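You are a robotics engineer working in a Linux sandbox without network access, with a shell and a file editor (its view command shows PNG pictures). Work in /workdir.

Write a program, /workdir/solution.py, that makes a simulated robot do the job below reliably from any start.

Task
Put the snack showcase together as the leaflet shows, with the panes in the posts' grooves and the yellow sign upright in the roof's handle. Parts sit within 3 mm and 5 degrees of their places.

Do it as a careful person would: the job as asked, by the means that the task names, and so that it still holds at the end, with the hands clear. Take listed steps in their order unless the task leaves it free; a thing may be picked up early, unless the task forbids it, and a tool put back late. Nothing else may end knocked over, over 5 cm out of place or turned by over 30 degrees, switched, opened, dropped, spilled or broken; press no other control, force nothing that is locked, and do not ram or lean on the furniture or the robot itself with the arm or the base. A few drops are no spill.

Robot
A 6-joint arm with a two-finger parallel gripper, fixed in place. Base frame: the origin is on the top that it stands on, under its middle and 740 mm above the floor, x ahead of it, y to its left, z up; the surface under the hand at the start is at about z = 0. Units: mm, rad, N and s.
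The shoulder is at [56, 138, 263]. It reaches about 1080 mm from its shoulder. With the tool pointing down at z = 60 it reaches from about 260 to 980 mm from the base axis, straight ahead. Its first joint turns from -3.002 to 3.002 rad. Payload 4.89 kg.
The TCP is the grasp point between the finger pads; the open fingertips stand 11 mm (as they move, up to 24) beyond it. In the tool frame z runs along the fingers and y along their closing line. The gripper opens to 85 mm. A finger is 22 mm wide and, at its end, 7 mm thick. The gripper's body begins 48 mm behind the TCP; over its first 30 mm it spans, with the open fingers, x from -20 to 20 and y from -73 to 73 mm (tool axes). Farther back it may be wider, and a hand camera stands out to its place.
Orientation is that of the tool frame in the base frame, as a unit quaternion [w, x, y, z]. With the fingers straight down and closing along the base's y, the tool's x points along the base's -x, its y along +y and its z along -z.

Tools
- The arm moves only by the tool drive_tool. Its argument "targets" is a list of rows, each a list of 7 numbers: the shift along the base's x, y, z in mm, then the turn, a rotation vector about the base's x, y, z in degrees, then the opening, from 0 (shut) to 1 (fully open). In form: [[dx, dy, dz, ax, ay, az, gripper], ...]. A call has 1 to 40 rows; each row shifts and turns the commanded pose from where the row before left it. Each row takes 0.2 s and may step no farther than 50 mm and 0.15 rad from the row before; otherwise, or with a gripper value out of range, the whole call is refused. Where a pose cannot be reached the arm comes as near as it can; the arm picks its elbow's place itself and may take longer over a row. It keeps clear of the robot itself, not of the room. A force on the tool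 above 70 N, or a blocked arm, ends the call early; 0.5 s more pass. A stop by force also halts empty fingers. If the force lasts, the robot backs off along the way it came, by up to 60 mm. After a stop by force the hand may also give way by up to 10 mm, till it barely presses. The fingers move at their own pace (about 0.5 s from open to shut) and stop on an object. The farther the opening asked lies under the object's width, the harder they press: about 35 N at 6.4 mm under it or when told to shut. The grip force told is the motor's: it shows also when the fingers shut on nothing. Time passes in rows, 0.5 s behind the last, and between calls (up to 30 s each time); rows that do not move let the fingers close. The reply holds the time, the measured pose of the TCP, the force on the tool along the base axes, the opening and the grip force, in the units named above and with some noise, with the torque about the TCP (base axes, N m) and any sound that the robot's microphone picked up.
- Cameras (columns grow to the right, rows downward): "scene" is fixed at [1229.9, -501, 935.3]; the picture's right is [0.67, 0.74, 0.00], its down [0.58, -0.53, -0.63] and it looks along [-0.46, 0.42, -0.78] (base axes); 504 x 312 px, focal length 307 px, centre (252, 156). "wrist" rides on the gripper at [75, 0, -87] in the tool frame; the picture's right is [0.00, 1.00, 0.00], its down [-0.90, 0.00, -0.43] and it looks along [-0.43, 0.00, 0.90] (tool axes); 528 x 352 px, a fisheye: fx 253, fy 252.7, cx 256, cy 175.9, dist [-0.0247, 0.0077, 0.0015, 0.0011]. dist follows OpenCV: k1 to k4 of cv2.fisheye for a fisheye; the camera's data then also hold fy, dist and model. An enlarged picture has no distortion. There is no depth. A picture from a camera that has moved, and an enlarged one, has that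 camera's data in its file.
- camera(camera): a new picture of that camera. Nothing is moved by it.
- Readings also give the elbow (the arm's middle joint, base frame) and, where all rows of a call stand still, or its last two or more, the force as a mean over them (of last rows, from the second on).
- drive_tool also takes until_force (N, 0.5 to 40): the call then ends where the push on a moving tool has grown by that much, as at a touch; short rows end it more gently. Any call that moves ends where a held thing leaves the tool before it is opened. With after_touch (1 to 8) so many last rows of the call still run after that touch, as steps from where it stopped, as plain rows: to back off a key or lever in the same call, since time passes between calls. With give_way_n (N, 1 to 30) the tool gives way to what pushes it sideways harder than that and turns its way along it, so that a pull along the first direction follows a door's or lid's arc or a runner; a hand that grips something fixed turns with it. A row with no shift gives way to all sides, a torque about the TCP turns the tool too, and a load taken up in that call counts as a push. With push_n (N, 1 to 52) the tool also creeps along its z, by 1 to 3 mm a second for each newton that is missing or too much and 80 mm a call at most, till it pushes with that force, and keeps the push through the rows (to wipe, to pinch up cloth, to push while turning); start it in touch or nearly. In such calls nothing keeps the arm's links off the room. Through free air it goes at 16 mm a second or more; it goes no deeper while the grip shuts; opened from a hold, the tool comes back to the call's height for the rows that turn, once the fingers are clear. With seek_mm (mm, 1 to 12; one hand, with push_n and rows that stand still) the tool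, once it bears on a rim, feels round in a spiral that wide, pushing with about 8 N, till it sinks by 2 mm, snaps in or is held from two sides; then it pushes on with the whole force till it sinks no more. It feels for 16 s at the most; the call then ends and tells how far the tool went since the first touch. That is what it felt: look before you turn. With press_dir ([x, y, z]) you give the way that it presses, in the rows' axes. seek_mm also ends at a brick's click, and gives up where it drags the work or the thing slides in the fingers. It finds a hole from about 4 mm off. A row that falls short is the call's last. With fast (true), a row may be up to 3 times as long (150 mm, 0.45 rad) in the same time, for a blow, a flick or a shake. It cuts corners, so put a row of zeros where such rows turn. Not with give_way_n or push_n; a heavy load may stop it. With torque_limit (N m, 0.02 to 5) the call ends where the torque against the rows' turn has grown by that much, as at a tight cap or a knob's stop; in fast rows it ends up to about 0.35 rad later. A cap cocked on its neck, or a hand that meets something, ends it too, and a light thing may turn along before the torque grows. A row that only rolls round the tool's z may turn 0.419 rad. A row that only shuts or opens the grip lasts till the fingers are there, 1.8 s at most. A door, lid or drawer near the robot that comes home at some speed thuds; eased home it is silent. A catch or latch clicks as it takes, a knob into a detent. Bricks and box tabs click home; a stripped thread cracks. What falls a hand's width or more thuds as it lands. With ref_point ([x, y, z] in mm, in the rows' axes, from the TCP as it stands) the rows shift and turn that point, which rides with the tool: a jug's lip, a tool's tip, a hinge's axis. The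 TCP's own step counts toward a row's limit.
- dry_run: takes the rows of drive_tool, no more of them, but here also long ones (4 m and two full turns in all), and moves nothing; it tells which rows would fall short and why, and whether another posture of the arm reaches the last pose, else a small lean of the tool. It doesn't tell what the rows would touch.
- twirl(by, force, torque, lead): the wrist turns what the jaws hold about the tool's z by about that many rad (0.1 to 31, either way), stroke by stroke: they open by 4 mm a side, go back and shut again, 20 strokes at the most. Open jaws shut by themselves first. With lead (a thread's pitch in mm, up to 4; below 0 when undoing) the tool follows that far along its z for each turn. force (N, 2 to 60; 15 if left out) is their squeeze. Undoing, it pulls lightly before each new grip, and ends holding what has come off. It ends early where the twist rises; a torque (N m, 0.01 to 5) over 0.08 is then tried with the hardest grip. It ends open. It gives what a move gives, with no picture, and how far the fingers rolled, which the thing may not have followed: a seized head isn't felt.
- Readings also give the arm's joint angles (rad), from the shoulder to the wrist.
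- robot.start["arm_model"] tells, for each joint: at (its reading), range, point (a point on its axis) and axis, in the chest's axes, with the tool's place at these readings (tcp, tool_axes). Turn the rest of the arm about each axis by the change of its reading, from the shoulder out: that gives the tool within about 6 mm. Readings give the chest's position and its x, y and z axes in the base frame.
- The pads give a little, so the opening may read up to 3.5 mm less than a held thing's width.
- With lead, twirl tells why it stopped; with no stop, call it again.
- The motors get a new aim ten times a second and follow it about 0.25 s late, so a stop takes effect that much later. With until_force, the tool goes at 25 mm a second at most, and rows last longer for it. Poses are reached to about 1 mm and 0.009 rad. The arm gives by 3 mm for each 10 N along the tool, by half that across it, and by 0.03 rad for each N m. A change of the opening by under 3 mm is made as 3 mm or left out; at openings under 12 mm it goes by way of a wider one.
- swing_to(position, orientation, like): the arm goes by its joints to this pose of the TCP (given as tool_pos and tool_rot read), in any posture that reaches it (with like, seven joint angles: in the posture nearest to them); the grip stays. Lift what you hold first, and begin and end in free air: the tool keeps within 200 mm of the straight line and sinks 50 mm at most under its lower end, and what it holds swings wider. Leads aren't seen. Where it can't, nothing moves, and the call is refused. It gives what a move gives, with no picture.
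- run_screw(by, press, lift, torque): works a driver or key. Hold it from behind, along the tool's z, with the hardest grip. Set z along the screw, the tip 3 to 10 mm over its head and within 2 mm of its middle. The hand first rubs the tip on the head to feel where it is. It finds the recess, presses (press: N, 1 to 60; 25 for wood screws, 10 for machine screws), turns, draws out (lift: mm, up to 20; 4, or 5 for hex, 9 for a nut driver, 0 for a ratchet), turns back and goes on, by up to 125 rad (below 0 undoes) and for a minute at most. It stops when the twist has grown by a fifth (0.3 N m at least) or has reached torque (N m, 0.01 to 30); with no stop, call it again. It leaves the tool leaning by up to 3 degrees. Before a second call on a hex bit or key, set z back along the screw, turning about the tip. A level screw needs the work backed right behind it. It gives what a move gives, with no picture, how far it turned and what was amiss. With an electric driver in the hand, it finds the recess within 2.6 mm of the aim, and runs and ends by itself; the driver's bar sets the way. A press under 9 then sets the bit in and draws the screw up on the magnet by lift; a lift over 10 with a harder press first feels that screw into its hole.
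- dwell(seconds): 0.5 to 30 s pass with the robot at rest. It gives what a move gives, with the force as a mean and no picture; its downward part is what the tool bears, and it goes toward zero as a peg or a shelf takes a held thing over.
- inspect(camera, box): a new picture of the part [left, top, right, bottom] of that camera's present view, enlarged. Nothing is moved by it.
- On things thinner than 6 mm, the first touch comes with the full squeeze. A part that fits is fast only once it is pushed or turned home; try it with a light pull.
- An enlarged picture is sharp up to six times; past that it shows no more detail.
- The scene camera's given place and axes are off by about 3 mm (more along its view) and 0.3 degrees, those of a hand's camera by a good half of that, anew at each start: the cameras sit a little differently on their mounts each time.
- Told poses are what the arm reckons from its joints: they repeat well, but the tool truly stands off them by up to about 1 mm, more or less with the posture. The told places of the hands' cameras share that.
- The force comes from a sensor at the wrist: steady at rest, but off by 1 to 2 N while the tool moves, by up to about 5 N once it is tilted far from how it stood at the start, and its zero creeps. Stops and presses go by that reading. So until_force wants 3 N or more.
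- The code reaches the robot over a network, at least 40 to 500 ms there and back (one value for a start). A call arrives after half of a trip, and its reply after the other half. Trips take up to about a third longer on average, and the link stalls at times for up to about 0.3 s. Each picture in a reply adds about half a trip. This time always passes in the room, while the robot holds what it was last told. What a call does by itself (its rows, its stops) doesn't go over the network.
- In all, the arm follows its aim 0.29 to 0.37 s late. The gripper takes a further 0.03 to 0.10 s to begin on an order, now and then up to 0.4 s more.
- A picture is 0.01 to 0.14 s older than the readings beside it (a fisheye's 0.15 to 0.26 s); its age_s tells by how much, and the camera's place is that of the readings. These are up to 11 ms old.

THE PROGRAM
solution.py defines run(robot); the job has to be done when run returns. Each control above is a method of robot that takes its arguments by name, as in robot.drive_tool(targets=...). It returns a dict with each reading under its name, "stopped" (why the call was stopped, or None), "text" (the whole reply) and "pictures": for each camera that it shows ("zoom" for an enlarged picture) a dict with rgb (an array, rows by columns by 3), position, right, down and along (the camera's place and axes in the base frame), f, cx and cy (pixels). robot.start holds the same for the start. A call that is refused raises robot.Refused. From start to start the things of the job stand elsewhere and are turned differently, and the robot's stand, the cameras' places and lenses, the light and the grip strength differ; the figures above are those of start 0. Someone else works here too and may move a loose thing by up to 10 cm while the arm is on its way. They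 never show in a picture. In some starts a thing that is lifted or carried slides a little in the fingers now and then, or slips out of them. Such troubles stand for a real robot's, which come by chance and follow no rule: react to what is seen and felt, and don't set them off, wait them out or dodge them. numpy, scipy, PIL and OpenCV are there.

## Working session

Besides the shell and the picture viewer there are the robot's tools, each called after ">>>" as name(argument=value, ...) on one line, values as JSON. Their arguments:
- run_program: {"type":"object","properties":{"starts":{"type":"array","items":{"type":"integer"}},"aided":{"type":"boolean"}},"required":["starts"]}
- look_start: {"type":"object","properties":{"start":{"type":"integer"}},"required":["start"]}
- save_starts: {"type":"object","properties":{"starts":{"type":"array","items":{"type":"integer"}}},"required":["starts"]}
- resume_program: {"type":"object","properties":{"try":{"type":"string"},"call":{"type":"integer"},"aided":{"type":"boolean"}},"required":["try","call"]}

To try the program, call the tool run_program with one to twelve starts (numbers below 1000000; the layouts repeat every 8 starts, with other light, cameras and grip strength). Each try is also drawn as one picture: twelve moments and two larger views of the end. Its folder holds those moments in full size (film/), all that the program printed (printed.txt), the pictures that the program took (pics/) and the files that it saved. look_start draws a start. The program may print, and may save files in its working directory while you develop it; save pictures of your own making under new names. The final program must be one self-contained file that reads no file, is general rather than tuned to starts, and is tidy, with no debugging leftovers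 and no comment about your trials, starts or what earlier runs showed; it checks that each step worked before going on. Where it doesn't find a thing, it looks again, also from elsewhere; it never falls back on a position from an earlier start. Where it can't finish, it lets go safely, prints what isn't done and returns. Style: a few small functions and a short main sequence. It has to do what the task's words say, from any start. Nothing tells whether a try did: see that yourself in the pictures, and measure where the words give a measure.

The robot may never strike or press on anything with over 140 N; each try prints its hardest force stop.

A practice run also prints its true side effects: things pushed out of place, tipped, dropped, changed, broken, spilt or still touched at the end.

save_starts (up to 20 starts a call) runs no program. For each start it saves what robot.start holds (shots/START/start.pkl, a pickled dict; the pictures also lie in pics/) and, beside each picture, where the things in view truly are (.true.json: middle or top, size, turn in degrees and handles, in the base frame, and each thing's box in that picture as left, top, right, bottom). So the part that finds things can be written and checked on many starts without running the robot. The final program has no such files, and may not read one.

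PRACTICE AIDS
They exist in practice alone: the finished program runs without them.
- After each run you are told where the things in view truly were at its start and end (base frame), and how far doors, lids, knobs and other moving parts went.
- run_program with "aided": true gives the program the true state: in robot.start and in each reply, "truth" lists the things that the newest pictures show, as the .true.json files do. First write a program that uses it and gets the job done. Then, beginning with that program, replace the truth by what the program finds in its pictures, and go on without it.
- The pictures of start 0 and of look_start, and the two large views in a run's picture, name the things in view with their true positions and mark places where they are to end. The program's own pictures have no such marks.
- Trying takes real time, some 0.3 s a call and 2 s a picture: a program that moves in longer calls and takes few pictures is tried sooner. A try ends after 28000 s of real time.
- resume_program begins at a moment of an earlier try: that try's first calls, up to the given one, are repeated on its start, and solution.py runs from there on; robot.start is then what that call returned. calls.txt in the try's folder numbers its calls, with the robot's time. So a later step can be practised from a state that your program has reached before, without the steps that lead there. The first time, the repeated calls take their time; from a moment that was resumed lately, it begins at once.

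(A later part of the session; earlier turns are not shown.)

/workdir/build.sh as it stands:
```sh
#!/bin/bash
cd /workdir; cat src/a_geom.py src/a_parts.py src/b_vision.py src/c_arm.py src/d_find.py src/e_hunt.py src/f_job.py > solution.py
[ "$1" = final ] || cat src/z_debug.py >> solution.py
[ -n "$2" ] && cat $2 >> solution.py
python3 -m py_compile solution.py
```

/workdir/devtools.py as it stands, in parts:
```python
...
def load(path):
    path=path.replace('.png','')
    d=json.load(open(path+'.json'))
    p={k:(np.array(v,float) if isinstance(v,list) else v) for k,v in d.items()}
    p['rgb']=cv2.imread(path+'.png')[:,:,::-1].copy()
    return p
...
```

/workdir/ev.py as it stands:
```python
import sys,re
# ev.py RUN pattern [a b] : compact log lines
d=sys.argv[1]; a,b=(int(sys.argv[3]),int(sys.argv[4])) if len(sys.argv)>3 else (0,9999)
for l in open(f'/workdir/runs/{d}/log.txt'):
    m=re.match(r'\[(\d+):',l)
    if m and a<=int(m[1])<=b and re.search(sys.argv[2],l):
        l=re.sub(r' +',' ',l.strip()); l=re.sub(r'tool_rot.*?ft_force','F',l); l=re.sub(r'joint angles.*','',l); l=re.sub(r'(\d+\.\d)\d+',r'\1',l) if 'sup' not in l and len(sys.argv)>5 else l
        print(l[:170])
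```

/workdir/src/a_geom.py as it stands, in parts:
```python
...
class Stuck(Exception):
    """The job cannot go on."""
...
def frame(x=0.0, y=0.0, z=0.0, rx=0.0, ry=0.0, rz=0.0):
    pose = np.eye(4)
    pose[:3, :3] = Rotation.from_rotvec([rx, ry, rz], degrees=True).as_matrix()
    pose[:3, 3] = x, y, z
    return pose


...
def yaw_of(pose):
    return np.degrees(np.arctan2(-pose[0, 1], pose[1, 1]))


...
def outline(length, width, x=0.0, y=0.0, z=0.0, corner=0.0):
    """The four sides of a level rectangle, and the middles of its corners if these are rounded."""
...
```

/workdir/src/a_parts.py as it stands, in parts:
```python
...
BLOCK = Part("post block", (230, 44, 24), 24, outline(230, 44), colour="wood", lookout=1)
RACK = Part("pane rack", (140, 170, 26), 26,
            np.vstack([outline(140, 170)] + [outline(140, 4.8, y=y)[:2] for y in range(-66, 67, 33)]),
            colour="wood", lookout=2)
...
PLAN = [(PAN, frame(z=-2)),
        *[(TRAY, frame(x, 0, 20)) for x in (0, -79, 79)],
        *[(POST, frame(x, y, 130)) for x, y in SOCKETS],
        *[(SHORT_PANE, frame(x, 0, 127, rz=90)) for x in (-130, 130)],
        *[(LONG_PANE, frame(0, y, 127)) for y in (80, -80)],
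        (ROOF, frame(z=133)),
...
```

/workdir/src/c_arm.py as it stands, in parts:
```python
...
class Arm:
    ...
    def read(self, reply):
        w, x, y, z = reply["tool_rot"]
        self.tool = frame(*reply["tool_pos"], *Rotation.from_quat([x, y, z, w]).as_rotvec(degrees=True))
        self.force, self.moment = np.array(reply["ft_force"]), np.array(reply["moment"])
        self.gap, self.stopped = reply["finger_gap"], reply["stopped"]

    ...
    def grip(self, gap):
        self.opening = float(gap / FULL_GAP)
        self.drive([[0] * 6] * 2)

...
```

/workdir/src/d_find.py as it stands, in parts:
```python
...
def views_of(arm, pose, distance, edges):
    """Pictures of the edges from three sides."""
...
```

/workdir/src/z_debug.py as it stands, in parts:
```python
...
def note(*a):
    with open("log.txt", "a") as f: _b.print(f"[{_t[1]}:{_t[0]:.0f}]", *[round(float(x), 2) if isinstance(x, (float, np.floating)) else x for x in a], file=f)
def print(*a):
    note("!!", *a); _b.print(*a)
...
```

```bash
cd /workdir; ./build.sh dev && diff -q solution.py tmp/sol_031.py
```

```text
(no output)
```

>>> run_program(starts=[84,85,86,87,88,89,90,91,92,93,94,95])

```text
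start 84: the program ran to its end; ended at 881 s after 512 calls; force stops 0; side effects: none; picture: runs/032_start84/film.png
truly, at the start (base frame, mm): showcase base middle [592.0, -176.0, 29.0], turned -9.0 degrees; water pan middle [298.0, -34.0, 14.0], turned -6.0 degrees; snack tray middle [816.0, -262.0, 10.0], turned -5.0 degrees; snack tray middle [915.0, -306.0, 10.0], turned 1.0 degrees; snack tray middle [1040.0, -283.0, 10.0], turned 22.0 degrees; corner post middle [576.0, 28.0, 84.0], turned -3.0 degrees; corner post middle [636.0, 25.0, 84.0], turned -3.0 degrees; corner post middle [696.0, 21.0, 84.0], turned -3.0 degrees; corner post middle [756.0, 18.0, 84.0], turned -3.0 degrees; short pane middle [917.0, -45.0, 70.0], turned -19.0 degrees; short pane middle [927.0, -14.0, 70.0], turned -19.0 degrees; long pane middle [938.0, 18.0, 70.0], turned -19.0 degrees; long pane middle [948.0, 49.0, 70.0], turned -19.0 degrees; showcase roof middle [254.0, -238.0, 20.0], turned 6.0 degrees; snack sign middle [906.0, -78.0, 36.0], turned -19.0 degrees
truly, at the end (base frame, mm): showcase base middle [592.0, -176.0, 29.0], turned -9.0 degrees; snack tray middle [593.0, -176.0, 62.0], turned -9.0 degrees; snack tray middle [515.0, -164.0, 62.0], turned -9.0 degrees; snack tray middle [672.0, -188.0, 62.0], turned -8.0 degrees; corner post middle [733.0, -117.0, 102.0], turned -9.0 degrees; corner post middle [452.0, -236.0, 102.0], turned -9.0 degrees; corner post middle [709.0, -275.0, 102.0], turned -9.0 degrees; short pane middle [720.0, -196.0, 116.0], turned 81.0 degrees; long pane middle [581.0, -256.0, 116.0], turned -9.0 degrees; showcase roof middle [593.0, -176.0, 192.0], turned -9.0 degrees; snack sign middle [593.0, -177.0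, 228.0], turned -9.0 degrees; post block middle [666.0, 23.0, 12.0], turned -3.0 degrees
water pan: it is no longer where it was
short pane: it has missed a groove
the showcase is together

start 85: the program ran to its end; ended at 895 s after 475 calls; force stops 0; side effects: none; picture: runs/032_start85/film.png
truly, at the start (base frame, mm): showcase base middle [605.0, -151.0, 29.0], turned 4.0 degrees; water pan middle [283.0, -17.0, 14.0], turned 0.0 degrees; snack tray middle [822.0, -222.0, 10.0], turned -9.0 degrees; snack tray middle [926.0, -222.0, 10.0], turned 1.0 degrees; snack tray middle [1054.0, -192.0, 10.0], turned -1.0 degrees; corner post middle [450.0, 43.0, 84.0], turned -12.0 degrees; corner post middle [508.0, 30.0, 84.0], turned -12.0 degrees; corner post middle [567.0, 18.0, 84.0], turned -12.0 degrees; corner post middle [626.0, 6.0, 84.0], turned -12.0 degrees; short pane middle [937.0, -17.0, 70.0], turned 14.0 degrees; short pane middle [929.0, 15.0, 70.0], turned 14.0 degrees; long pane middle [921.0, 47.0, 70.0], turned 14.0 degrees; long pane middle [914.0, 79.0, 70.0], turned 14.0 degrees; showcase roof middle [243.0, -205.0, 20.0], turned 4.0 degrees; snack sign middle [945.0, -51.0, 36.0], turned 14.0 degrees; post block middle [538.0, 24.0, 12.0], turned -12.0 degrees
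truly, at the end (base frame, mm): showcase base middle [605.0, -151.0, 29.0], turned 4.0 degrees; snack tray middle [606.0, -152.0, 62.0], turned 4.0 degrees; snack tray middle [527.0, -157.0, 62.0], turned 4.0 degrees; snack tray middle [684.0, -146.0, 62.0], turned 4.0 degrees; corner post middle [729.0, -62.0, 102.0], turned 4.0 degrees; corner post middle [481.0, -241.0, 102.0], turned 4.0 degrees; corner post middle [741.0, -221.0, 102.0], turned 4.0 degrees; short pane middle [735.0, -142.0, 116.0], turned 94.0 degrees; long pane middle [612.0, -230.0, 116.0], turned 4.0 degrees; showcase roof middle [605.0, -152.0, 192.0], turned 4.0 degrees; snack sign middle [606.0, -152.0, 228.0], turned 4.0 degrees; post block middle [538.0, 24.0, 12.0], turned -12.0 degrees
the showcase is together

start 86: the program ran to its end; ended at 735 s after 395 calls; force stops 0; side effects: none; picture: runs/032_start86/film.png
truly, at the start (base frame, mm): showcase base middle [604.0, -165.0, 29.0], turned 4.0 degrees; water pan middle [295.0, -12.0, 14.0], turned 19.0 degrees; snack tray middle [819.0, -289.0, 10.0], turned 6.0 degrees; snack tray middle [927.0, -295.0, 10.0], turned -6.0 degrees; snack tray middle [1055.0, -252.0, 10.0], turned -13.0 degrees; corner post middle [446.0, -16.0, 84.0], turned 7.0 degrees; corner post middle [506.0, -9.0, 84.0], turned 7.0 degrees; corner post middle [565.0, -2.0, 84.0], turned 7.0 degrees; corner post middle [625.0, 5.0, 84.0], turned 7.0 degrees; short pane middle [860.0, -37.0, 70.0], turned -25.0 degrees; short pane middle [874.0, -7.0, 70.0], turned -25.0 degrees; long pane middle [888.0, 23.0, 70.0], turned -25.0 degrees; long pane middle [901.0, 53.0, 70.0], turned -25.0 degrees; showcase roof middle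 [283.0, -220.0, 20.0], turned 0.0 degrees; snack sign middle [846.0, -69.0, 36.0], turned -25.0 degrees; post block middle [535.0, -5.0, 12.0], turned 7.0 degrees
truly, at the end (base frame, mm): showcase base middle [604.0, -165.0, 29.0], turned 4.0 degrees; water pan middle [603.0, -166.0, 36.0], turned 4.0 degrees; snack tray middle [605.0, -166.0, 62.0], turned 4.0 degrees; snack tray middle [526.0, -171.0, 62.0], turned 4.0 degrees; snack tray middle [683.0, -159.0, 62.0], turned 4.0 degrees; corner post middle [469.0, -95.0, 102.0], turned 4.0 degrees; corner post middle [728.0, -76.0, 102.0], turned 4.0 degrees; corner post middle [480.0, -254.0, 102.0], turned 4.0 degrees; corner post middle [740.0, -235.0, 102.0], turned 4.0 degrees; short pane middle [862.0, -20.0, 82.0], turned -25.0 degrees; short pane middle [875.0, -6.0, 69.0], turned -24.0 degrees; long pane middle [888.0, 23.0, 70.0], turned -24.0 degrees; long pane middle [901.0, 53.0, 70.0], turned -24.0 degrees; showcase roof middle [283.0, -220.0, 20.0], turned 0.0 degrees; snack sign middle [846.0, -69.0, 36.0], turned -24.0 degrees; post block middle [535.0, -5.0, 12.0], turned 7.0 degrees
tray: it is no longer where it was
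post: it does not go home
short pane: it slipped out of the fingers
short pane: no short pane is to be seen
no short pane is to be seen; not done: short pane, short pane, long pane, long pane, roof, sign

start 87: the program ran to its end; ended at 901 s after 491 calls; force stops 0; side effects: none; picture: runs/032_start87/film.png
truly, at the start (base frame, mm): showcase base middle [596.0, -165.0, 29.0], turned -9.0 degrees; water pan middle [247.0, -17.0, 14.0], turned -21.0 degrees; snack tray middle [822.0, -174.0, 10.0], turned -2.0 degrees; snack tray middle [920.0, -222.0, 10.0], turned 6.0 degrees; snack tray middle [1079.0, -201.0, 10.0], turned 12.0 degrees; corner post middle [522.0, 20.0, 84.0], turned 8.0 degrees; corner post middle [582.0, 28.0, 84.0], turned 8.0 degrees; corner post middle [641.0, 36.0, 84.0], turned 8.0 degrees; corner post middle [701.0, 45.0, 84.0], turned 8.0 degrees; short pane middle [913.0, 29.0, 70.0], turned 35.0 degrees; short pane middle [894.0, 56.0, 70.0], turned 35.0 degrees; long pane middle [875.0, 83.0, 70.0], turned 35.0 degrees; long pane middle [856.0, 110.0, 70.0], turned 35.0 degrees; showcase roof middle [266.0, -212.0, 20.0], turned 1.0 degrees; snack sign middle [933.0, 0.0, 36.0], turned 35.0 degrees; post block middle [611.0, 32.0, 12.0], turned 8.0 degrees
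truly, at the end (base frame, mm): showcase base middle [596.0, -165.0, 29.0], turned -9.0 degrees; snack tray middle [674.0, -177.0, 62.0], turned -9.0 degrees; corner post middle [737.0, -107.0, 102.0], turned -9.0 degrees; corner post middle [711.0, -264.0, 102.0], turned -9.0 degrees; short pane middle [724.0, -185.0, 116.0], turned 81.0 degrees; showcase roof middle [596.0, -165.0, 192.0], turned -9.0 degrees; snack sign middle [596.0, -165.0, 228.0], turned -9.0 degrees; post block middle [611.0, 32.0, 12.0], turned 8.0 degrees
the showcase is together

start 88: the program ran to its end; ended at 889 s after 518 calls; force stops 0; side effects: none; picture: runs/032_start88/film.png
truly, at the start (base frame, mm): showcase base middle [602.0, -120.0, 29.0], turned -2.0 degrees; water pan middle [397.0, 60.0, 14.0], turned 1.0 degrees; snack tray middle [831.0, -203.0, 10.0], turned 0.0 degrees; snack tray middle [925.0, -163.0, 10.0], turned 3.0 degrees; snack tray middle [1075.0, -171.0, 10.0], turned -12.0 degrees; corner post middle [606.0, 34.0, 84.0], turned -1.0 degrees; corner post middle [666.0, 32.0, 84.0], turned -1.0 degrees; corner post middle [726.0, 31.0, 84.0], turned -1.0 degrees; corner post middle [786.0, 29.0, 84.0], turned -1.0 degrees; short pane middle [939.0, 37.0, 70.0], turned -26.0 degrees; short pane middle [953.0, 66.0, 70.0], turned -26.0 degrees; long pane middle [968.0, 96.0, 70.0], turned -26.0 degrees; long pane middle [982.0, 126.0, 70.0], turned -26.0 degrees; showcase roof middle [271.0, -141.0, 20.0], turned -6.0 degrees; snack sign middle [923.0, 6.0, 36.0], turned -26.0 degrees; post block middle [696.0, 32.0, 12.0], turned -1.0 degrees
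truly, at the end (base frame, mm): showcase base middle [602.0, -120.0, 29.0], turned -2.0 degrees; snack tray middle [603.0, -120.0, 62.0], turned -2.0 degrees; snack tray middle [525.0, -117.0, 62.0], turned -3.0 degrees; snack tray middle [682.0, -123.0, 62.0], turned -2.0 degrees; corner post middle [735.0, -45.0, 102.0], turned -2.0 degrees; corner post middle [469.0, -194.0, 102.0], turned -2.0 degrees; corner post middle [729.0, -205.0, 102.0], turned -2.0 degrees; short pane middle [732.0, -126.0, 116.0], turned 88.0 degrees; long pane middle [599.0, -199.0, 116.0], turned -2.0 degrees; showcase roof middle [602.0, -120.0, 192.0], turned -2.0 degrees; snack sign middle [603.0, -120.0, 228.0], turned -2.0 degrees; post block middle [696.0, 31.0, 12.0], turned -2.0 degrees
water pan: it is no longer where it was
short pane: it has missed a groove
the showcase is together

start 89: the program ran to its end; ended at 909 s after 508 calls; force stops 0; side effects: none; picture: runs/032_start89/film.png
truly, at the start (base frame, mm): showcase base middle [599.0, -116.0, 29.0], turned 2.0 degrees; water pan middle [268.0, -2.0, 14.0], turned 14.0 degrees; snack tray middle [811.0, -232.0, 10.0], turned 6.0 degrees; snack tray middle [917.0, -244.0, 10.0], turned -5.0 degrees; snack tray middle [1079.0, -192.0, 10.0], turned 19.0 degrees; corner post middle [475.0, 48.0, 84.0], turned 1.0 degrees; corner post middle [535.0, 50.0, 84.0], turned 1.0 degrees; corner post middle [595.0, 51.0, 84.0], turned 1.0 degrees; corner post middle [655.0, 52.0, 84.0], turned 1.0 degrees; short pane middle [890.0, -72.0, 70.0], turned -3.0 degrees; short pane middle [892.0, -39.0, 70.0], turned -3.0 degrees; long pane middle [894.0, -6.0, 70.0], turned -3.0 degrees; long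 pane middle [896.0, 27.0, 70.0], turned -3.0 degrees; showcase roof middle [261.0, -189.0, 20.0], turned 2.0 degrees; snack sign middle [888.0, -107.0, 36.0], turned -3.0 degrees; post block middle [565.0, 50.0, 12.0], turned 1.0 degrees
truly, at the end (base frame, mm): showcase base middle [599.0, -116.0, 29.0], turned 2.0 degrees; snack tray middle [679.0, -114.0, 62.0], turned 1.0 degrees; corner post middle [727.0, -32.0, 102.0], turned 2.0 degrees; corner post middle [472.0, -199.0, 102.0], turned 2.0 degrees; corner post middle [731.0, -192.0, 102.0], turned 1.0 degrees; short pane middle [729.0, -112.0, 116.0], turned 91.0 degrees; long pane middle [601.0, -195.0, 116.0], turned 2.0 degrees; showcase roof middle [600.0, -115.0, 192.0], turned 2.0 degrees; snack sign middle [599.0, -115.0, 228.0], turned 2.0 degrees
the showcase is together

start 90: the program ran to its end; ended at 968 s after 573 calls; force stops 0; side effects: none; picture: runs/032_start90/film.png
truly, at the start (base frame, mm): showcase base middle [600.0, -129.0, 29.0], turned 9.0 degrees; water pan middle [262.0, -13.0, 14.0], turned 1.0 degrees; snack tray middle [827.0, -242.0, 10.0], turned 0.0 degrees; snack tray middle [932.0, -235.0, 10.0], turned 1.0 degrees; snack tray middle [1067.0, -223.0, 10.0], turned -11.0 degrees; corner post middle [541.0, 53.0, 84.0], turned -4.0 degrees; corner post middle [601.0, 49.0, 84.0], turned -4.0 degrees; corner post middle [661.0, 46.0, 84.0], turned -4.0 degrees; corner post middle [721.0, 42.0, 84.0], turned -4.0 degrees; short pane middle [958.0, -54.0, 70.0], turned -9.0 degrees; short pane middle [963.0, -22.0, 70.0], turned -9.0 degrees; long pane middle [968.0, 11.0, 70.0], turned -9.0 degrees; long pane middle [973.0,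 44.0, 70.0], turned -9.0 degrees; showcase roof middle [271.0, -183.0, 20.0], turned 2.0 degrees; snack sign middle [953.0, -89.0, 36.0], turned -9.0 degrees
truly, at the end (base frame, mm): showcase base middle [600.0, -129.0, 29.0], turned 9.0 degrees; snack tray middle [600.0, -128.0, 62.0], turned 9.0 degrees; snack tray middle [522.0, -141.0, 62.0], turned 9.0 degrees; snack tray middle [679.0, -116.0, 62.0], turned 9.0 degrees; corner post middle [715.0, -29.0, 102.0], turned 9.0 degrees; corner post middle [485.0, -229.0, 102.0], turned 9.0 degrees; corner post middle [741.0, -187.0, 102.0], turned 9.0 degrees; short pane middle [728.0, -108.0, 116.0], turned 99.0 degrees; long pane middle [613.0, -207.0, 116.0], turned 9.0 degrees; showcase roof middle [600.0, -128.0, 192.0], turned 9.0 degrees; snack sign middle [600.0, -129.0, 228.0], turned 9.0 degrees; post block middle [631.0, 48.0, 12.0], turned -4.0 degrees
tray: it slipped out of the fingers
the showcase is together

start 91: the program ran to its end; ended at 923 s after 469 calls; force stops 0; side effects: none; picture: runs/032_start91/film.png
truly, at the start (base frame, mm): showcase base middle [613.0, -68.0, 29.0], turned 0.0 degrees; water pan middle [319.0, 50.0, 14.0], turned 6.0 degrees; snack tray middle [816.0, -170.0, 10.0], turned 1.0 degrees; snack tray middle [916.0, -184.0, 10.0], turned -4.0 degrees; snack tray middle [1031.0, -201.0, 10.0], turned -8.0 degrees; corner post middle [578.0, 91.0, 84.0], turned 1.0 degrees; corner post middle [638.0, 93.0, 84.0], turned 1.0 degrees; corner post middle [698.0, 94.0, 84.0], turned 1.0 degrees; corner post middle [758.0, 95.0, 84.0], turned 1.0 degrees; short pane middle [943.0, 21.0, 70.0], turned -31.0 degrees; short pane middle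 [959.0, 49.0, 70.0], turned -31.0 degrees; long pane middle [976.0, 78.0, 70.0], turned -31.0 degrees; long pane middle [993.0, 106.0, 70.0], turned -31.0 degrees; showcase roof middle [254.0, -162.0, 20.0], turned 0.0 degrees; snack sign middle [925.0, -9.0, 36.0], turned -31.0 degrees; post block middle [668.0, 93.0, 12.0], turned 1.0 degrees
truly, at the end (base frame, mm): showcase base middle [613.0, -68.0, 29.0], turned 0.0 degrees; snack tray middle [613.0, -68.0, 62.0], turned -1.0 degrees; snack tray middle [691.0, -68.0, 62.0], turned -180.0 degrees; corner post middle [743.0, 12.0, 102.0], turned 0.0 degrees; corner post middle [482.0, -147.0, 102.0], turned -1.0 degrees; corner post middle [742.0, -148.0, 102.0], turned 0.0 degrees; short pane middle [743.0, -68.0, 116.0], turned 90.0 degrees; long pane middle [614.0, 13.0, 116.0], turned 0.0 degrees; long pane middle [612.0, -148.0, 116.0], turned 0.0 degrees; showcase roof middle [612.0, -68.0, 192.0], turned 0.0 degrees; snack sign middle [612.0, -68.0, 228.0], turned 0.0 degrees
the showcase is together

start 92: the program ran to its end; ended at 872 s after 476 calls; force stops 0; side effects: none; picture: runs/032_start92/film.png
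truly, at the start (base frame, mm): showcase base middle [592.0, -176.0, 29.0], turned -9.0 degrees; water pan middle [298.0, -34.0, 14.0], turned -6.0 degrees; snack tray middle [816.0, -262.0, 10.0], turned -5.0 degrees; snack tray middle [915.0, -306.0, 10.0], turned 1.0 degrees; snack tray middle [1040.0, -283.0, 10.0], turned 22.0 degrees; corner post middle [576.0, 28.0, 84.0], turned -3.0 degrees; corner post middle [636.0, 25.0, 84.0], turned -3.0 degrees; corner post middle [696.0, 21.0, 84.0], turned -3.0 degrees; corner post middle [756.0, 18.0, 84.0], turned -3.0 degrees; short pane middle [917.0, -45.0, 70.0], turned -19.0 degrees; short pane middle [927.0, -14.0, 70.0], turned -19.0 degrees; long pane middle [938.0, 18.0, 70.0], turned -19.0 degrees; long pane middle [948.0, 49.0, 70.0], turned -19.0 degrees; showcase roof middle [254.0, -238.0, 20.0], turned 6.0 degrees; snack sign middle [906.0, -78.0, 36.0], turned -19.0 degrees
truly, at the end (base frame, mm): showcase base middle [592.0, -176.0, 29.0], turned -9.0 degrees; snack tray middle [593.0, -177.0, 62.0], turned -9.0 degrees; snack tray middle [515.0, -164.0, 62.0], turned -9.0 degrees; snack tray middle [671.0, -189.0, 62.0], turned -8.0 degrees; corner post middle [733.0, -117.0, 102.0], turned -9.0 degrees; corner post middle [452.0, -236.0, 102.0], turned -9.0 degrees; corner post middle [709.0, -275.0, 102.0], turned -9.0 degrees; short pane middle [721.0, -196.0, 116.0], turned 81.0 degrees; long pane middle [605.0, -98.0, 116.0], turned -9.0 degrees; long pane middle [581.0, -255.0, 116.0], turned -9.0 degrees; showcase roof middle [592.0, -177.0, 192.0], turned -8.0 degrees; snack sign middle [593.0, -177.0, 228.0], turned -9.0 degrees; post block middle [666.0, 23.0, 12.0], turned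 -3.0 degrees
the showcase is together

start 93: the program ran to its end; ended at 809 s after 478 calls; force stops 0; side effects: none; picture: runs/032_start93/film.png
truly, at the start (base frame, mm): showcase base middle [605.0, -151.0, 29.0], turned 4.0 degrees; water pan middle [283.0, -17.0, 14.0], turned 0.0 degrees; snack tray middle [822.0, -222.0, 10.0], turned -9.0 degrees; snack tray middle [926.0, -222.0, 10.0], turned 1.0 degrees; snack tray middle [1054.0, -192.0, 10.0], turned -1.0 degrees; corner post middle [450.0, 43.0, 84.0], turned -12.0 degrees; corner post middle [508.0, 30.0, 84.0], turned -12.0 degrees; corner post middle [567.0, 18.0, 84.0], turned -12.0 degrees; corner post middle [626.0, 6.0, 84.0], turned -12.0 degrees; short pane middle [937.0, -17.0, 70.0], turned 14.0 degrees; short pane middle [929.0, 15.0, 70.0], turned 14.0 degrees; long pane middle [921.0, 47.0, 70.0], turned 14.0 degrees; long pane middle [914.0, 79.0, 70.0], turned 14.0 degrees; showcase roof middle [243.0, -205.0, 20.0], turned 4.0 degrees; snack sign middle [945.0, -51.0, 36.0], turned 14.0 degrees; post block middle [538.0, 24.0, 12.0], turned -12.0 degrees
truly, at the end (base frame, mm): showcase base middle [605.0, -151.0, 29.0], turned 4.0 degrees; snack tray middle [606.0, -151.0, 62.0], turned 4.0 degrees; snack tray middle [528.0, -157.0, 62.0], turned 4.0 degrees; snack tray middle [685.0, -146.0, 62.0], turned 4.0 degrees; corner post middle [729.0, -62.0, 102.0], turned 4.0 degrees; corner post middle [482.0, -240.0, 102.0], turned 4.0 degrees; corner post middle [741.0, -221.0, 102.0], turned 4.0 degrees; short pane middle [735.0, -142.0, 116.0], turned 94.0 degrees; long pane middle [612.0, -231.0, 116.0], turned 4.0 degrees; showcase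 roof middle [605.0, -151.0, 192.0], turned 4.0 degrees; snack sign middle [606.0, -151.0, 228.0], turned 4.0 degrees; post block middle [538.0, 24.0, 12.0], turned -12.0 degrees
the showcase is together

start 94: the program ran to its end; ended at 866 s after 488 calls; force stops 0; side effects: none; picture: runs/032_start94/film.png
truly, at the start (base frame, mm): showcase base middle [604.0, -165.0, 29.0], turned 4.0 degrees; water pan middle [295.0, -12.0, 14.0], turned 19.0 degrees; snack tray middle [819.0, -289.0, 10.0], turned 6.0 degrees; snack tray middle [927.0, -295.0, 10.0], turned -6.0 degrees; snack tray middle [1055.0, -252.0, 10.0], turned -13.0 degrees; corner post middle [446.0, -16.0, 84.0], turned 7.0 degrees; corner post middle [506.0, -9.0, 84.0], turned 7.0 degrees; corner post middle [565.0, -2.0, 84.0], turned 7.0 degrees; corner post middle [625.0, 5.0, 84.0], turned 7.0 degrees; short pane middle [860.0, -37.0, 70.0], turned -25.0 degrees; short pane middle [874.0, -7.0, 70.0], turned -25.0 degrees; long pane middle [888.0, 23.0, 70.0], turned -25.0 degrees; long pane middle [901.0, 53.0, 70.0], turned -25.0 degrees; showcase roof middle [283.0, -220.0, 20.0], turned 0.0 degrees; snack sign middle [846.0, -69.0, 36.0], turned -25.0 degrees; post block middle [535.0, -5.0, 12.0], turned 7.0 degrees
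truly, at the end (base frame, mm): showcase base middle [604.0, -165.0, 29.0], turned 4.0 degrees; snack tray middle [605.0, -164.0, 62.0], turned 4.0 degrees; snack tray middle [525.0, -171.0, 62.0], turned 4.0 degrees; snack tray middle [682.0, -158.0, 62.0], turned 3.0 degrees; corner post middle [728.0, -76.0, 102.0], turned 4.0 degrees; corner post middle [480.0, -254.0, 102.0], turned 4.0 degrees; corner post middle [740.0, -235.0, 102.0], turned 4.0 degrees; short pane middle [475.0, -174.0, 116.0], turned 94.0 degrees; short pane middle [734.0, -155.0, 116.0], turned 94.0 degrees; long pane middle [599.0, -84.0, 116.0], turned 4.0 degrees; long pane middle [611.0, -244.0, 116.0], turned 4.0 degrees; showcase roof middle [604.0, -165.0, 192.0], turned 4.0 degrees; snack sign middle [604.0, -165.0, 228.0], turned 4.0 degrees; post block middle [535.0, -5.0, 12.0], turned 6.0 degrees
the showcase is together

start 95: the program ran to its end; ended at 909 s after 493 calls; force stops 0; side effects: none; picture: runs/032_start95/film.png
truly, at the start (base frame, mm): showcase base middle [596.0, -165.0, 29.0], turned -9.0 degrees; water pan middle [247.0, -17.0, 14.0], turned -21.0 degrees; snack tray middle [822.0, -174.0, 10.0], turned -2.0 degrees; snack tray middle [920.0, -222.0, 10.0], turned 6.0 degrees; snack tray middle [1079.0, -201.0, 10.0], turned 12.0 degrees; corner post middle [522.0, 20.0, 84.0], turned 8.0 degrees; corner post middle [582.0, 28.0, 84.0], turned 8.0 degrees; corner post middle [641.0, 36.0, 84.0], turned 8.0 degrees; corner post middle [701.0, 45.0, 84.0], turned 8.0 degrees; short pane middle [913.0, 29.0, 70.0], turned 35.0 degrees; short pane middle [894.0, 56.0, 70.0], turned 35.0 degrees; long pane middle [875.0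, 83.0, 70.0], turned 35.0 degrees; long pane middle [856.0, 110.0, 70.0], turned 35.0 degrees; showcase roof middle [266.0, -212.0, 20.0], turned 1.0 degrees; snack sign middle [933.0, 0.0, 36.0], turned 35.0 degrees; leaflet middle [354.0, 237.0, 133.0], turned 6.0 degrees
truly, at the end (base frame, mm): showcase base middle [596.0, -165.0, 29.0], turned -9.0 degrees; snack tray middle [519.0, -152.0, 62.0], turned -9.0 degrees; corner post middle [480.0, -65.0, 102.0], turned -9.0 degrees; corner post middle [455.0, -223.0, 102.0], turned -9.0 degrees; corner post middle [711.0, -264.0, 102.0], turned -9.0 degrees; short pane middle [467.0, -144.0, 116.0], turned 81.0 degrees; long pane middle [584.0, -244.0, 116.0], turned -9.0 degrees; showcase roof middle [595.0, -165.0, 192.0], turned -9.0 degrees; snack sign middle [596.0, -165.0, 228.0], turned -9.0 degrees; post block middle [611.0, 33.0, 12.0], turned 8.0 degrees
the showcase is together
```

```bash
cd /workdir; python3 ev.py 032_start86 "grasp|grab|see|!!|reply|follow" 290 9999 | cut -c1-200; tail -5 runs/032_start86/calls.txt; ls runs/032_start86/pics | tail -30 | grep png
```

```text
[295:571] see post [-0.1 0.45 0. 0. 0. -0.04] 0.93
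[295:571] grasp post [445.36 -15.87 164. 0. 0. 6.57] [ 0. 0. -22. 0. 180. 0.]
[301:582] grab post 19.9 [-0.3 0.2 0.4]
[311:603] !! post: it does not go home
[325:623] see post [-0.5 0.22 0. 0. 0. 0.13] 0.99
[331:633] see short pane [-0. 3.79 -0.06 -1.71 0. -0. ] 0.94
[331:633] grasp short pane [860.8 -36.03 132.94 -1.68 0.36 -24.39] [ 0. 0. -15. 0. 165. 0.]
[337:647] grab short pane 4.0 [-1.3 -0.2 -0.4]
[339:650] reply: t: 650.3 | tool_pos: [860.3, -36.3, 285.3] | F: [-0.7, 0.4, -0.8] | moment: [-0.07, -0.11, -0.04] | finger_gap: 0.0 | gripper_force: 22.1 | 
[339:650] !! short pane: it slipped out of the fingers
[348:661] follow [ 0.06 -0.08 0. 0. 0. -0. ] 1.0
[357:675] see short pane [ 0. 8.42 -0.28 -3.8 0. -0. ] 0.19
[366:690] see short pane [ 0. -8.08 -0.26 3.65 0. 0. ] 0.6
[366:690] !! short pane: no short pane is to be seen
[375:702] follow [ 0.36 -0.03 0. 0. 0. 0.01] 1.0
[384:716] see short pane [ 0. 8.84 -0.31 -3.99 0. -0. ] 0.21
[393:730] see short pane [ 0. -8.49 -0.28 3.83 0. 0. ] 0.6
[393:730] !! no short pane is to be seen; not done: short pane, short pane, long pane, long pane, roof, sign
391 728.4 s drive_tool
392 730.0 s drive_tool
393 730.4 s inspect
394 733.4 s drive_tool
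395 735.0 s drive_tool
403_zoom.png
406_zoom.png
409_zoom.png
413_zoom.png
416_zoom.png
417_wrist.png
418_scene.png
424_zoom.png
425_zoom.png
428_zoom.png
431_zoom.png
434_zoom.png
437_zoom.png
440_zoom.png
444_zoom.png
```

```bash
cd /workdir; cat mont.py | head -20; python3 mont.py tmp/m.png 3 1 runs/032_start86/pics/{409_zoom,413_zoom,416_zoom,417_wrist,418_scene,444_zoom}.png
```

```text
import sys, cv2, numpy as np
# mont.py out cols scale files...
out,cols,sc=sys.argv[1],int(sys.argv[2]),float(sys.argv[3])
ims=[cv2.imread(f) for f in sys.argv[4:]]
ims=[cv2.resize(i,None,fx=sc,fy=sc,interpolation=cv2.INTER_CUBIC if sc>=1 else cv2.INTER_AREA) for i in ims]
h=max(i.shape[0] for i in ims); w=max(i.shape[1] for i in ims)
rows=-(-len(ims)//cols)
M=np.zeros((rows*h,cols*w,3),np.uint8)
for k,i in enumerate(ims):
    y,x=k//cols*h,k%cols*w
    M[y:y+i.shape[0],x:x+i.shape[1]]=i
    cv2.putText(M,sys.argv[4+k].split('/')[-1][:-4],(x+3,y+14),0,0.45,(0,255,255),1)
cv2.imwrite(out,M)
```

View /workdir/tmp/m.png

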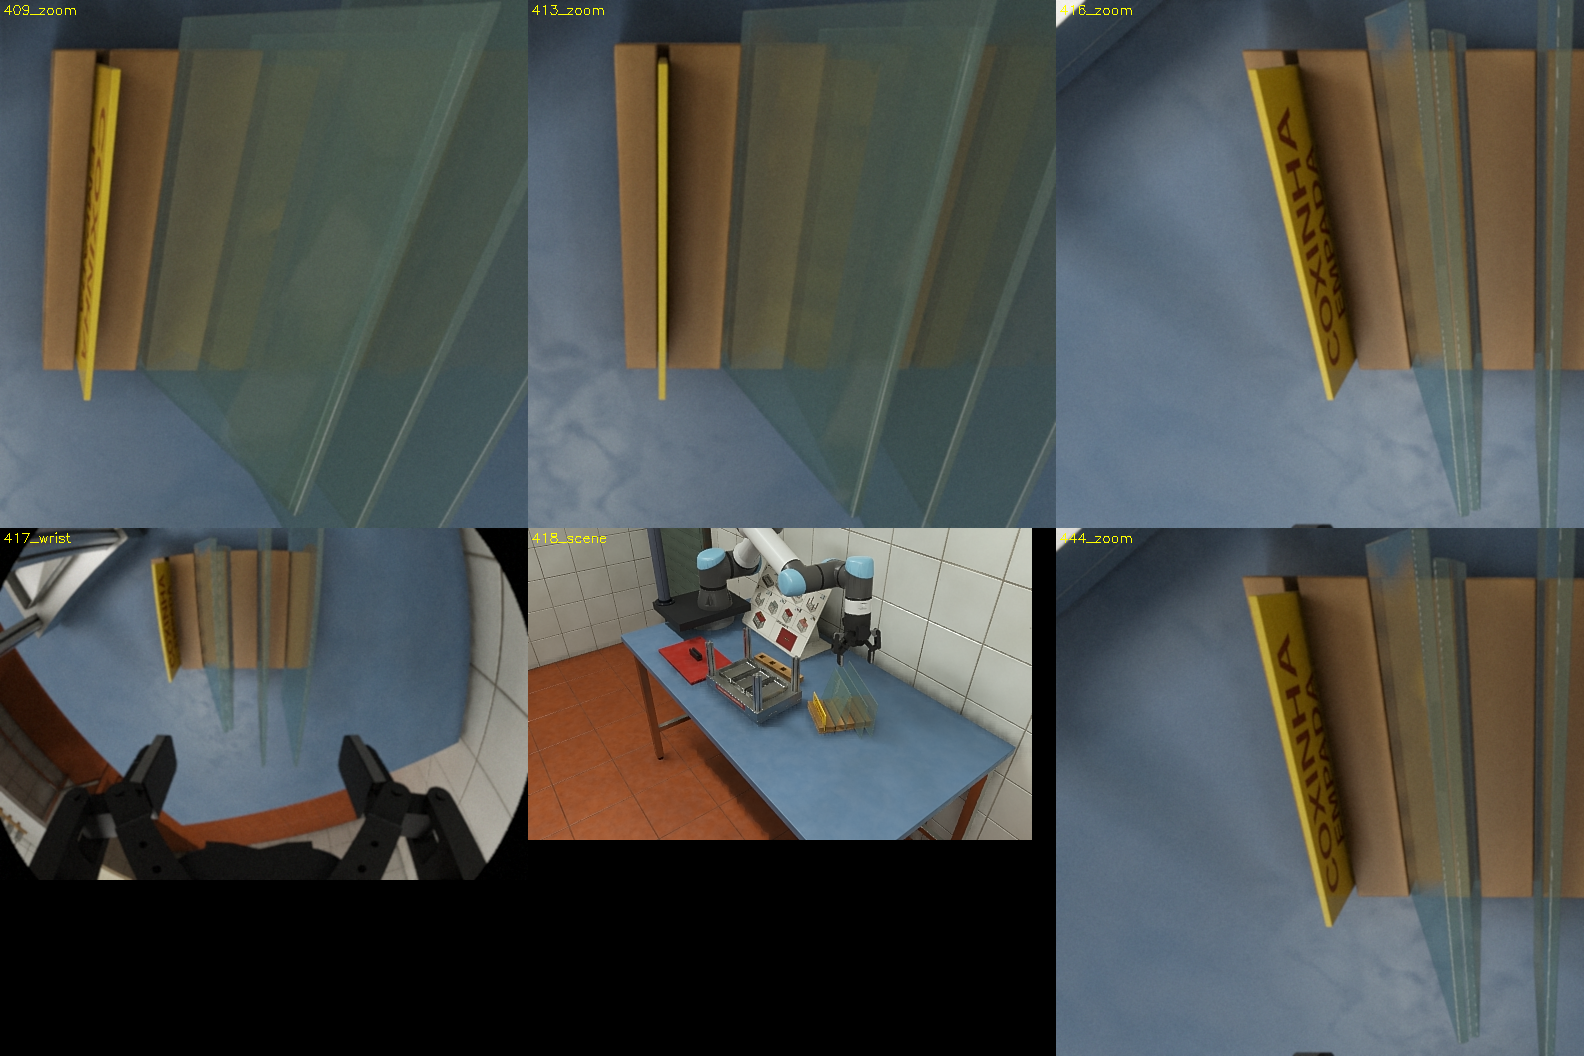

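```bash
cd /workdir
cat tmp/drop.py; cat tmp/x1.py; ls runs/029_start69/pics | grep -E "wrist.png|scene.png" | tail -3;  ls runs/031_start77/pics | grep -E "wrist.png|scene.png" | tail -3; python3 - <<'E'
import json
t=json.load(open('shots/5/pics/000_scene.true.json'))
print([x for x in t['things'] if 'pane' in x['name']][0])
E
```

```text
# ---- injected drops
import os as _os
_rng = np.random.default_rng(int.from_bytes(_os.urandom(4), "little"))
_carry = carry
def carry(site, tool):
    arm = site.arm
    if DROPS.get(arm.held, 0) > 0 and (arm.held, len(site.built)) not in _dropped:
        DROPS[arm.held] -= 1; _dropped.add((arm.held, len(site.built)))
        part = arm.held
        share = _rng.uniform(0.3, 1.0)
        there = frame(*((1 - share) * (arm.tool[:3, 3] - tool[:3, 3]) * (1, 1, 0) + (*_rng.normal(0, 15, 2), 0))) @ tool
        there = frame(*there[:3, 3]) @ frame(rz=_rng.normal(0, 8)) @ frame(*-there[:3, 3]) @ there
        there = overhead(arm, there, TRAY_TOPS if part in (TRAY, PAN) else arm.skyline)
        if part in HOLDERS and _rng.random() < 0.75: arm.go(raised(arm.tool, 25), frame(*_rng.normal(0, 6, 2), 25) @ arm.tool, step=15)
        else: _carry(site, there)
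        note("DROP", part.name, numbers(inv(site.base) @ arm.tool @ arm.hold))
        arm.grip(part.gap); arm.grip(0)
    _carry(site, tool)
_dropped = set()
_hunt = hunt
def hunt(site, part, *c):
    out = _hunt(site, part, *c)
    r = site.arm.robot.camera(camera="wrist")
    if out is not None:
        mid = moved(out, (0, 0, -part.size[2] / 2))
        note("HUNTED", mid, "tilt", tilt_of(out), "yaw", yaw_of(out))
        T = r.get("truth") or []
        T = T["things"] if isinstance(T, dict) else T
        try: note("TRUTH", sorted([t for t in T if part.name.split()[-1] in t["name"] and "block" not in t["name"]], key=lambda t: np.linalg.norm(np.array(t["centre"]) - mid))[0])
        except Exception as e: note("TRUTH?", e, str(T)[:300])
    return out
DROPS = {POST: 3}
_dropped.add((POST, 5))
def debug_plan(site): return PLAN[5:8]
_wh = whereabouts
_first = [1]
def whereabouts(site, part, target):
    if _first: _first.pop(); site.origin = site.seen[BLOCK] @ frame(30, 0, 140); site.arm.left_at = site.arm.tool; site.stock[POST].pop(0)
    return _wh(site, part, target)
413_scene.png
438_wrist.png
439_scene.png
425_scene.png
450_wrist.png
451_scene.png
{'name': 'short pane', 'centre': [937.0, -17.0, 70.0], 'size': [150.0, 4.0, 127.0], 'yaw': 14.0, 'tilt': 2, 'foot_top_z': [6.0, 133.0], 'box': [314, 171, 358, 223]}
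```

```bash
cd /workdir; cat > tmp/g.py <<'E'
exec(open('dev.py').read())
fs=['runs/029_start69/pics/412_wrist.png','runs/031_start77/pics/424_wrist.png','runs/032_start86/pics/417_wrist.png']
row=[];row2=[]
for f in fs:
    im=cv2.imread(f); row.append(im)
    b,g,r=np.moveaxis(np.log(cv2.GaussianBlur(im.astype(np.float32),(0,0),0.8)+8),-1,0)
    t=g-(0.35*r+0.65*b); t-=np.median(t[100:250,150:380])
    row2.append(cv2.cvtColor(np.clip(t*700+90,0,255).astype(np.uint8),cv2.COLOR_GRAY2BGR))
cv2.imwrite('tmp/m.png',np.vstack([np.hstack(row),np.hstack(row2)]))
E
python3 tmp/g.py
```

```text
(no output)
```

View /workdir/tmp/m.png

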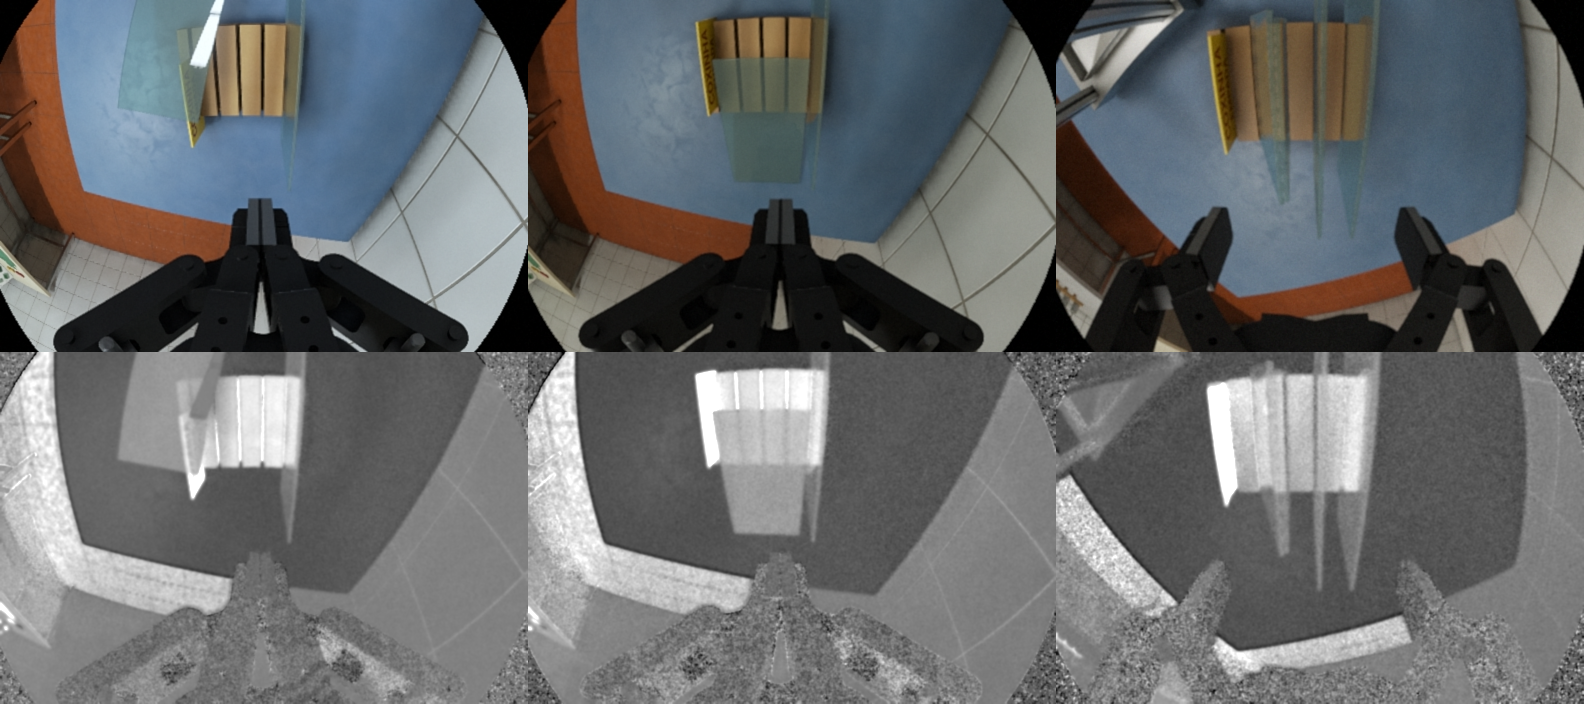

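```bash
cd /workdir; cat > tmp/pdrop.py <<'E'

# ---- practice only: let go of one pane on its way up
import os as _os
_rng = np.random.default_rng(int.from_bytes(_os.urandom(4), "little"))
_which = 8 + int(_rng.integers(4)); _drops = [0]; _done = [False]
_carry = carry
def carry(site, tool):
    arm = site.arm
    if len(site.built) == _which and not _done[0] and _drops[0] < 4:
        _drops[0] += 1
        k = int(_rng.integers(1, 4)); j = _rng.normal(0, 0.4, 2)
        rows = [[float(j[0]), float(j[1]), 30 if i < 5 else 0, 0, 0, 0, 0 if i < k else 0.15] for i in range(6)]
        arm.read(arm.robot.drive_tool(targets=rows))
        note("DROP", _which, arm.held.name, k)
        arm.grip(0)
    _carry(site, tool)
def _dump(site, part, views, name):
    r = site.arm.robot.camera(camera="wrist")
    T = r.get("truth") or []
    T = T["things"] if isinstance(T, dict) else T
    T = [t for t in T if "pane" in t["name"] or "sign" in t["name"]]
    _pickle.dump(dict(views=[(v.lens, site.arm.gap) for v in views], mount=site.arm.mount, rack=site.seen[RACK], block=site.seen[BLOCK], base=site.base,
                      part=part.name, built=len(site.built), origin=site.origin, truth=T, leftmost=site.arm.leftmost, leaflet=site.leaflet, bare=site.bare,
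                      stock={p.name: s for p, s in site.stock.items()}, wide=r["pictures"]["wrist"], call=_t[1]), open(name, "wb"))
E
cat > tmp/pcollect.py <<'E'
_hunt = hunt
def hunt(site, part, *c):
    if part not in PANES: return _hunt(site, part, *c)
    _done[0] = True
    note("HUNT at call", _t[1])
    centre = frame(*site.origin[:2, 3], 50, rz=yaw_of(site.origin))
    _dump(site, part, views_of(site.arm, centre, 400, outline(440, 380)), "fallen.pkl")
    raise Stuck("collected")
_stand = stand_clear
def stand_clear(site): pass
def debug_plan(site): return PLAN[:_which + 1]
E
cat tmp/pdrop.py tmp/pcollect.py > tmp/x2.py; ./build.sh dev tmp/x2.py
```

```text
(no output)
```

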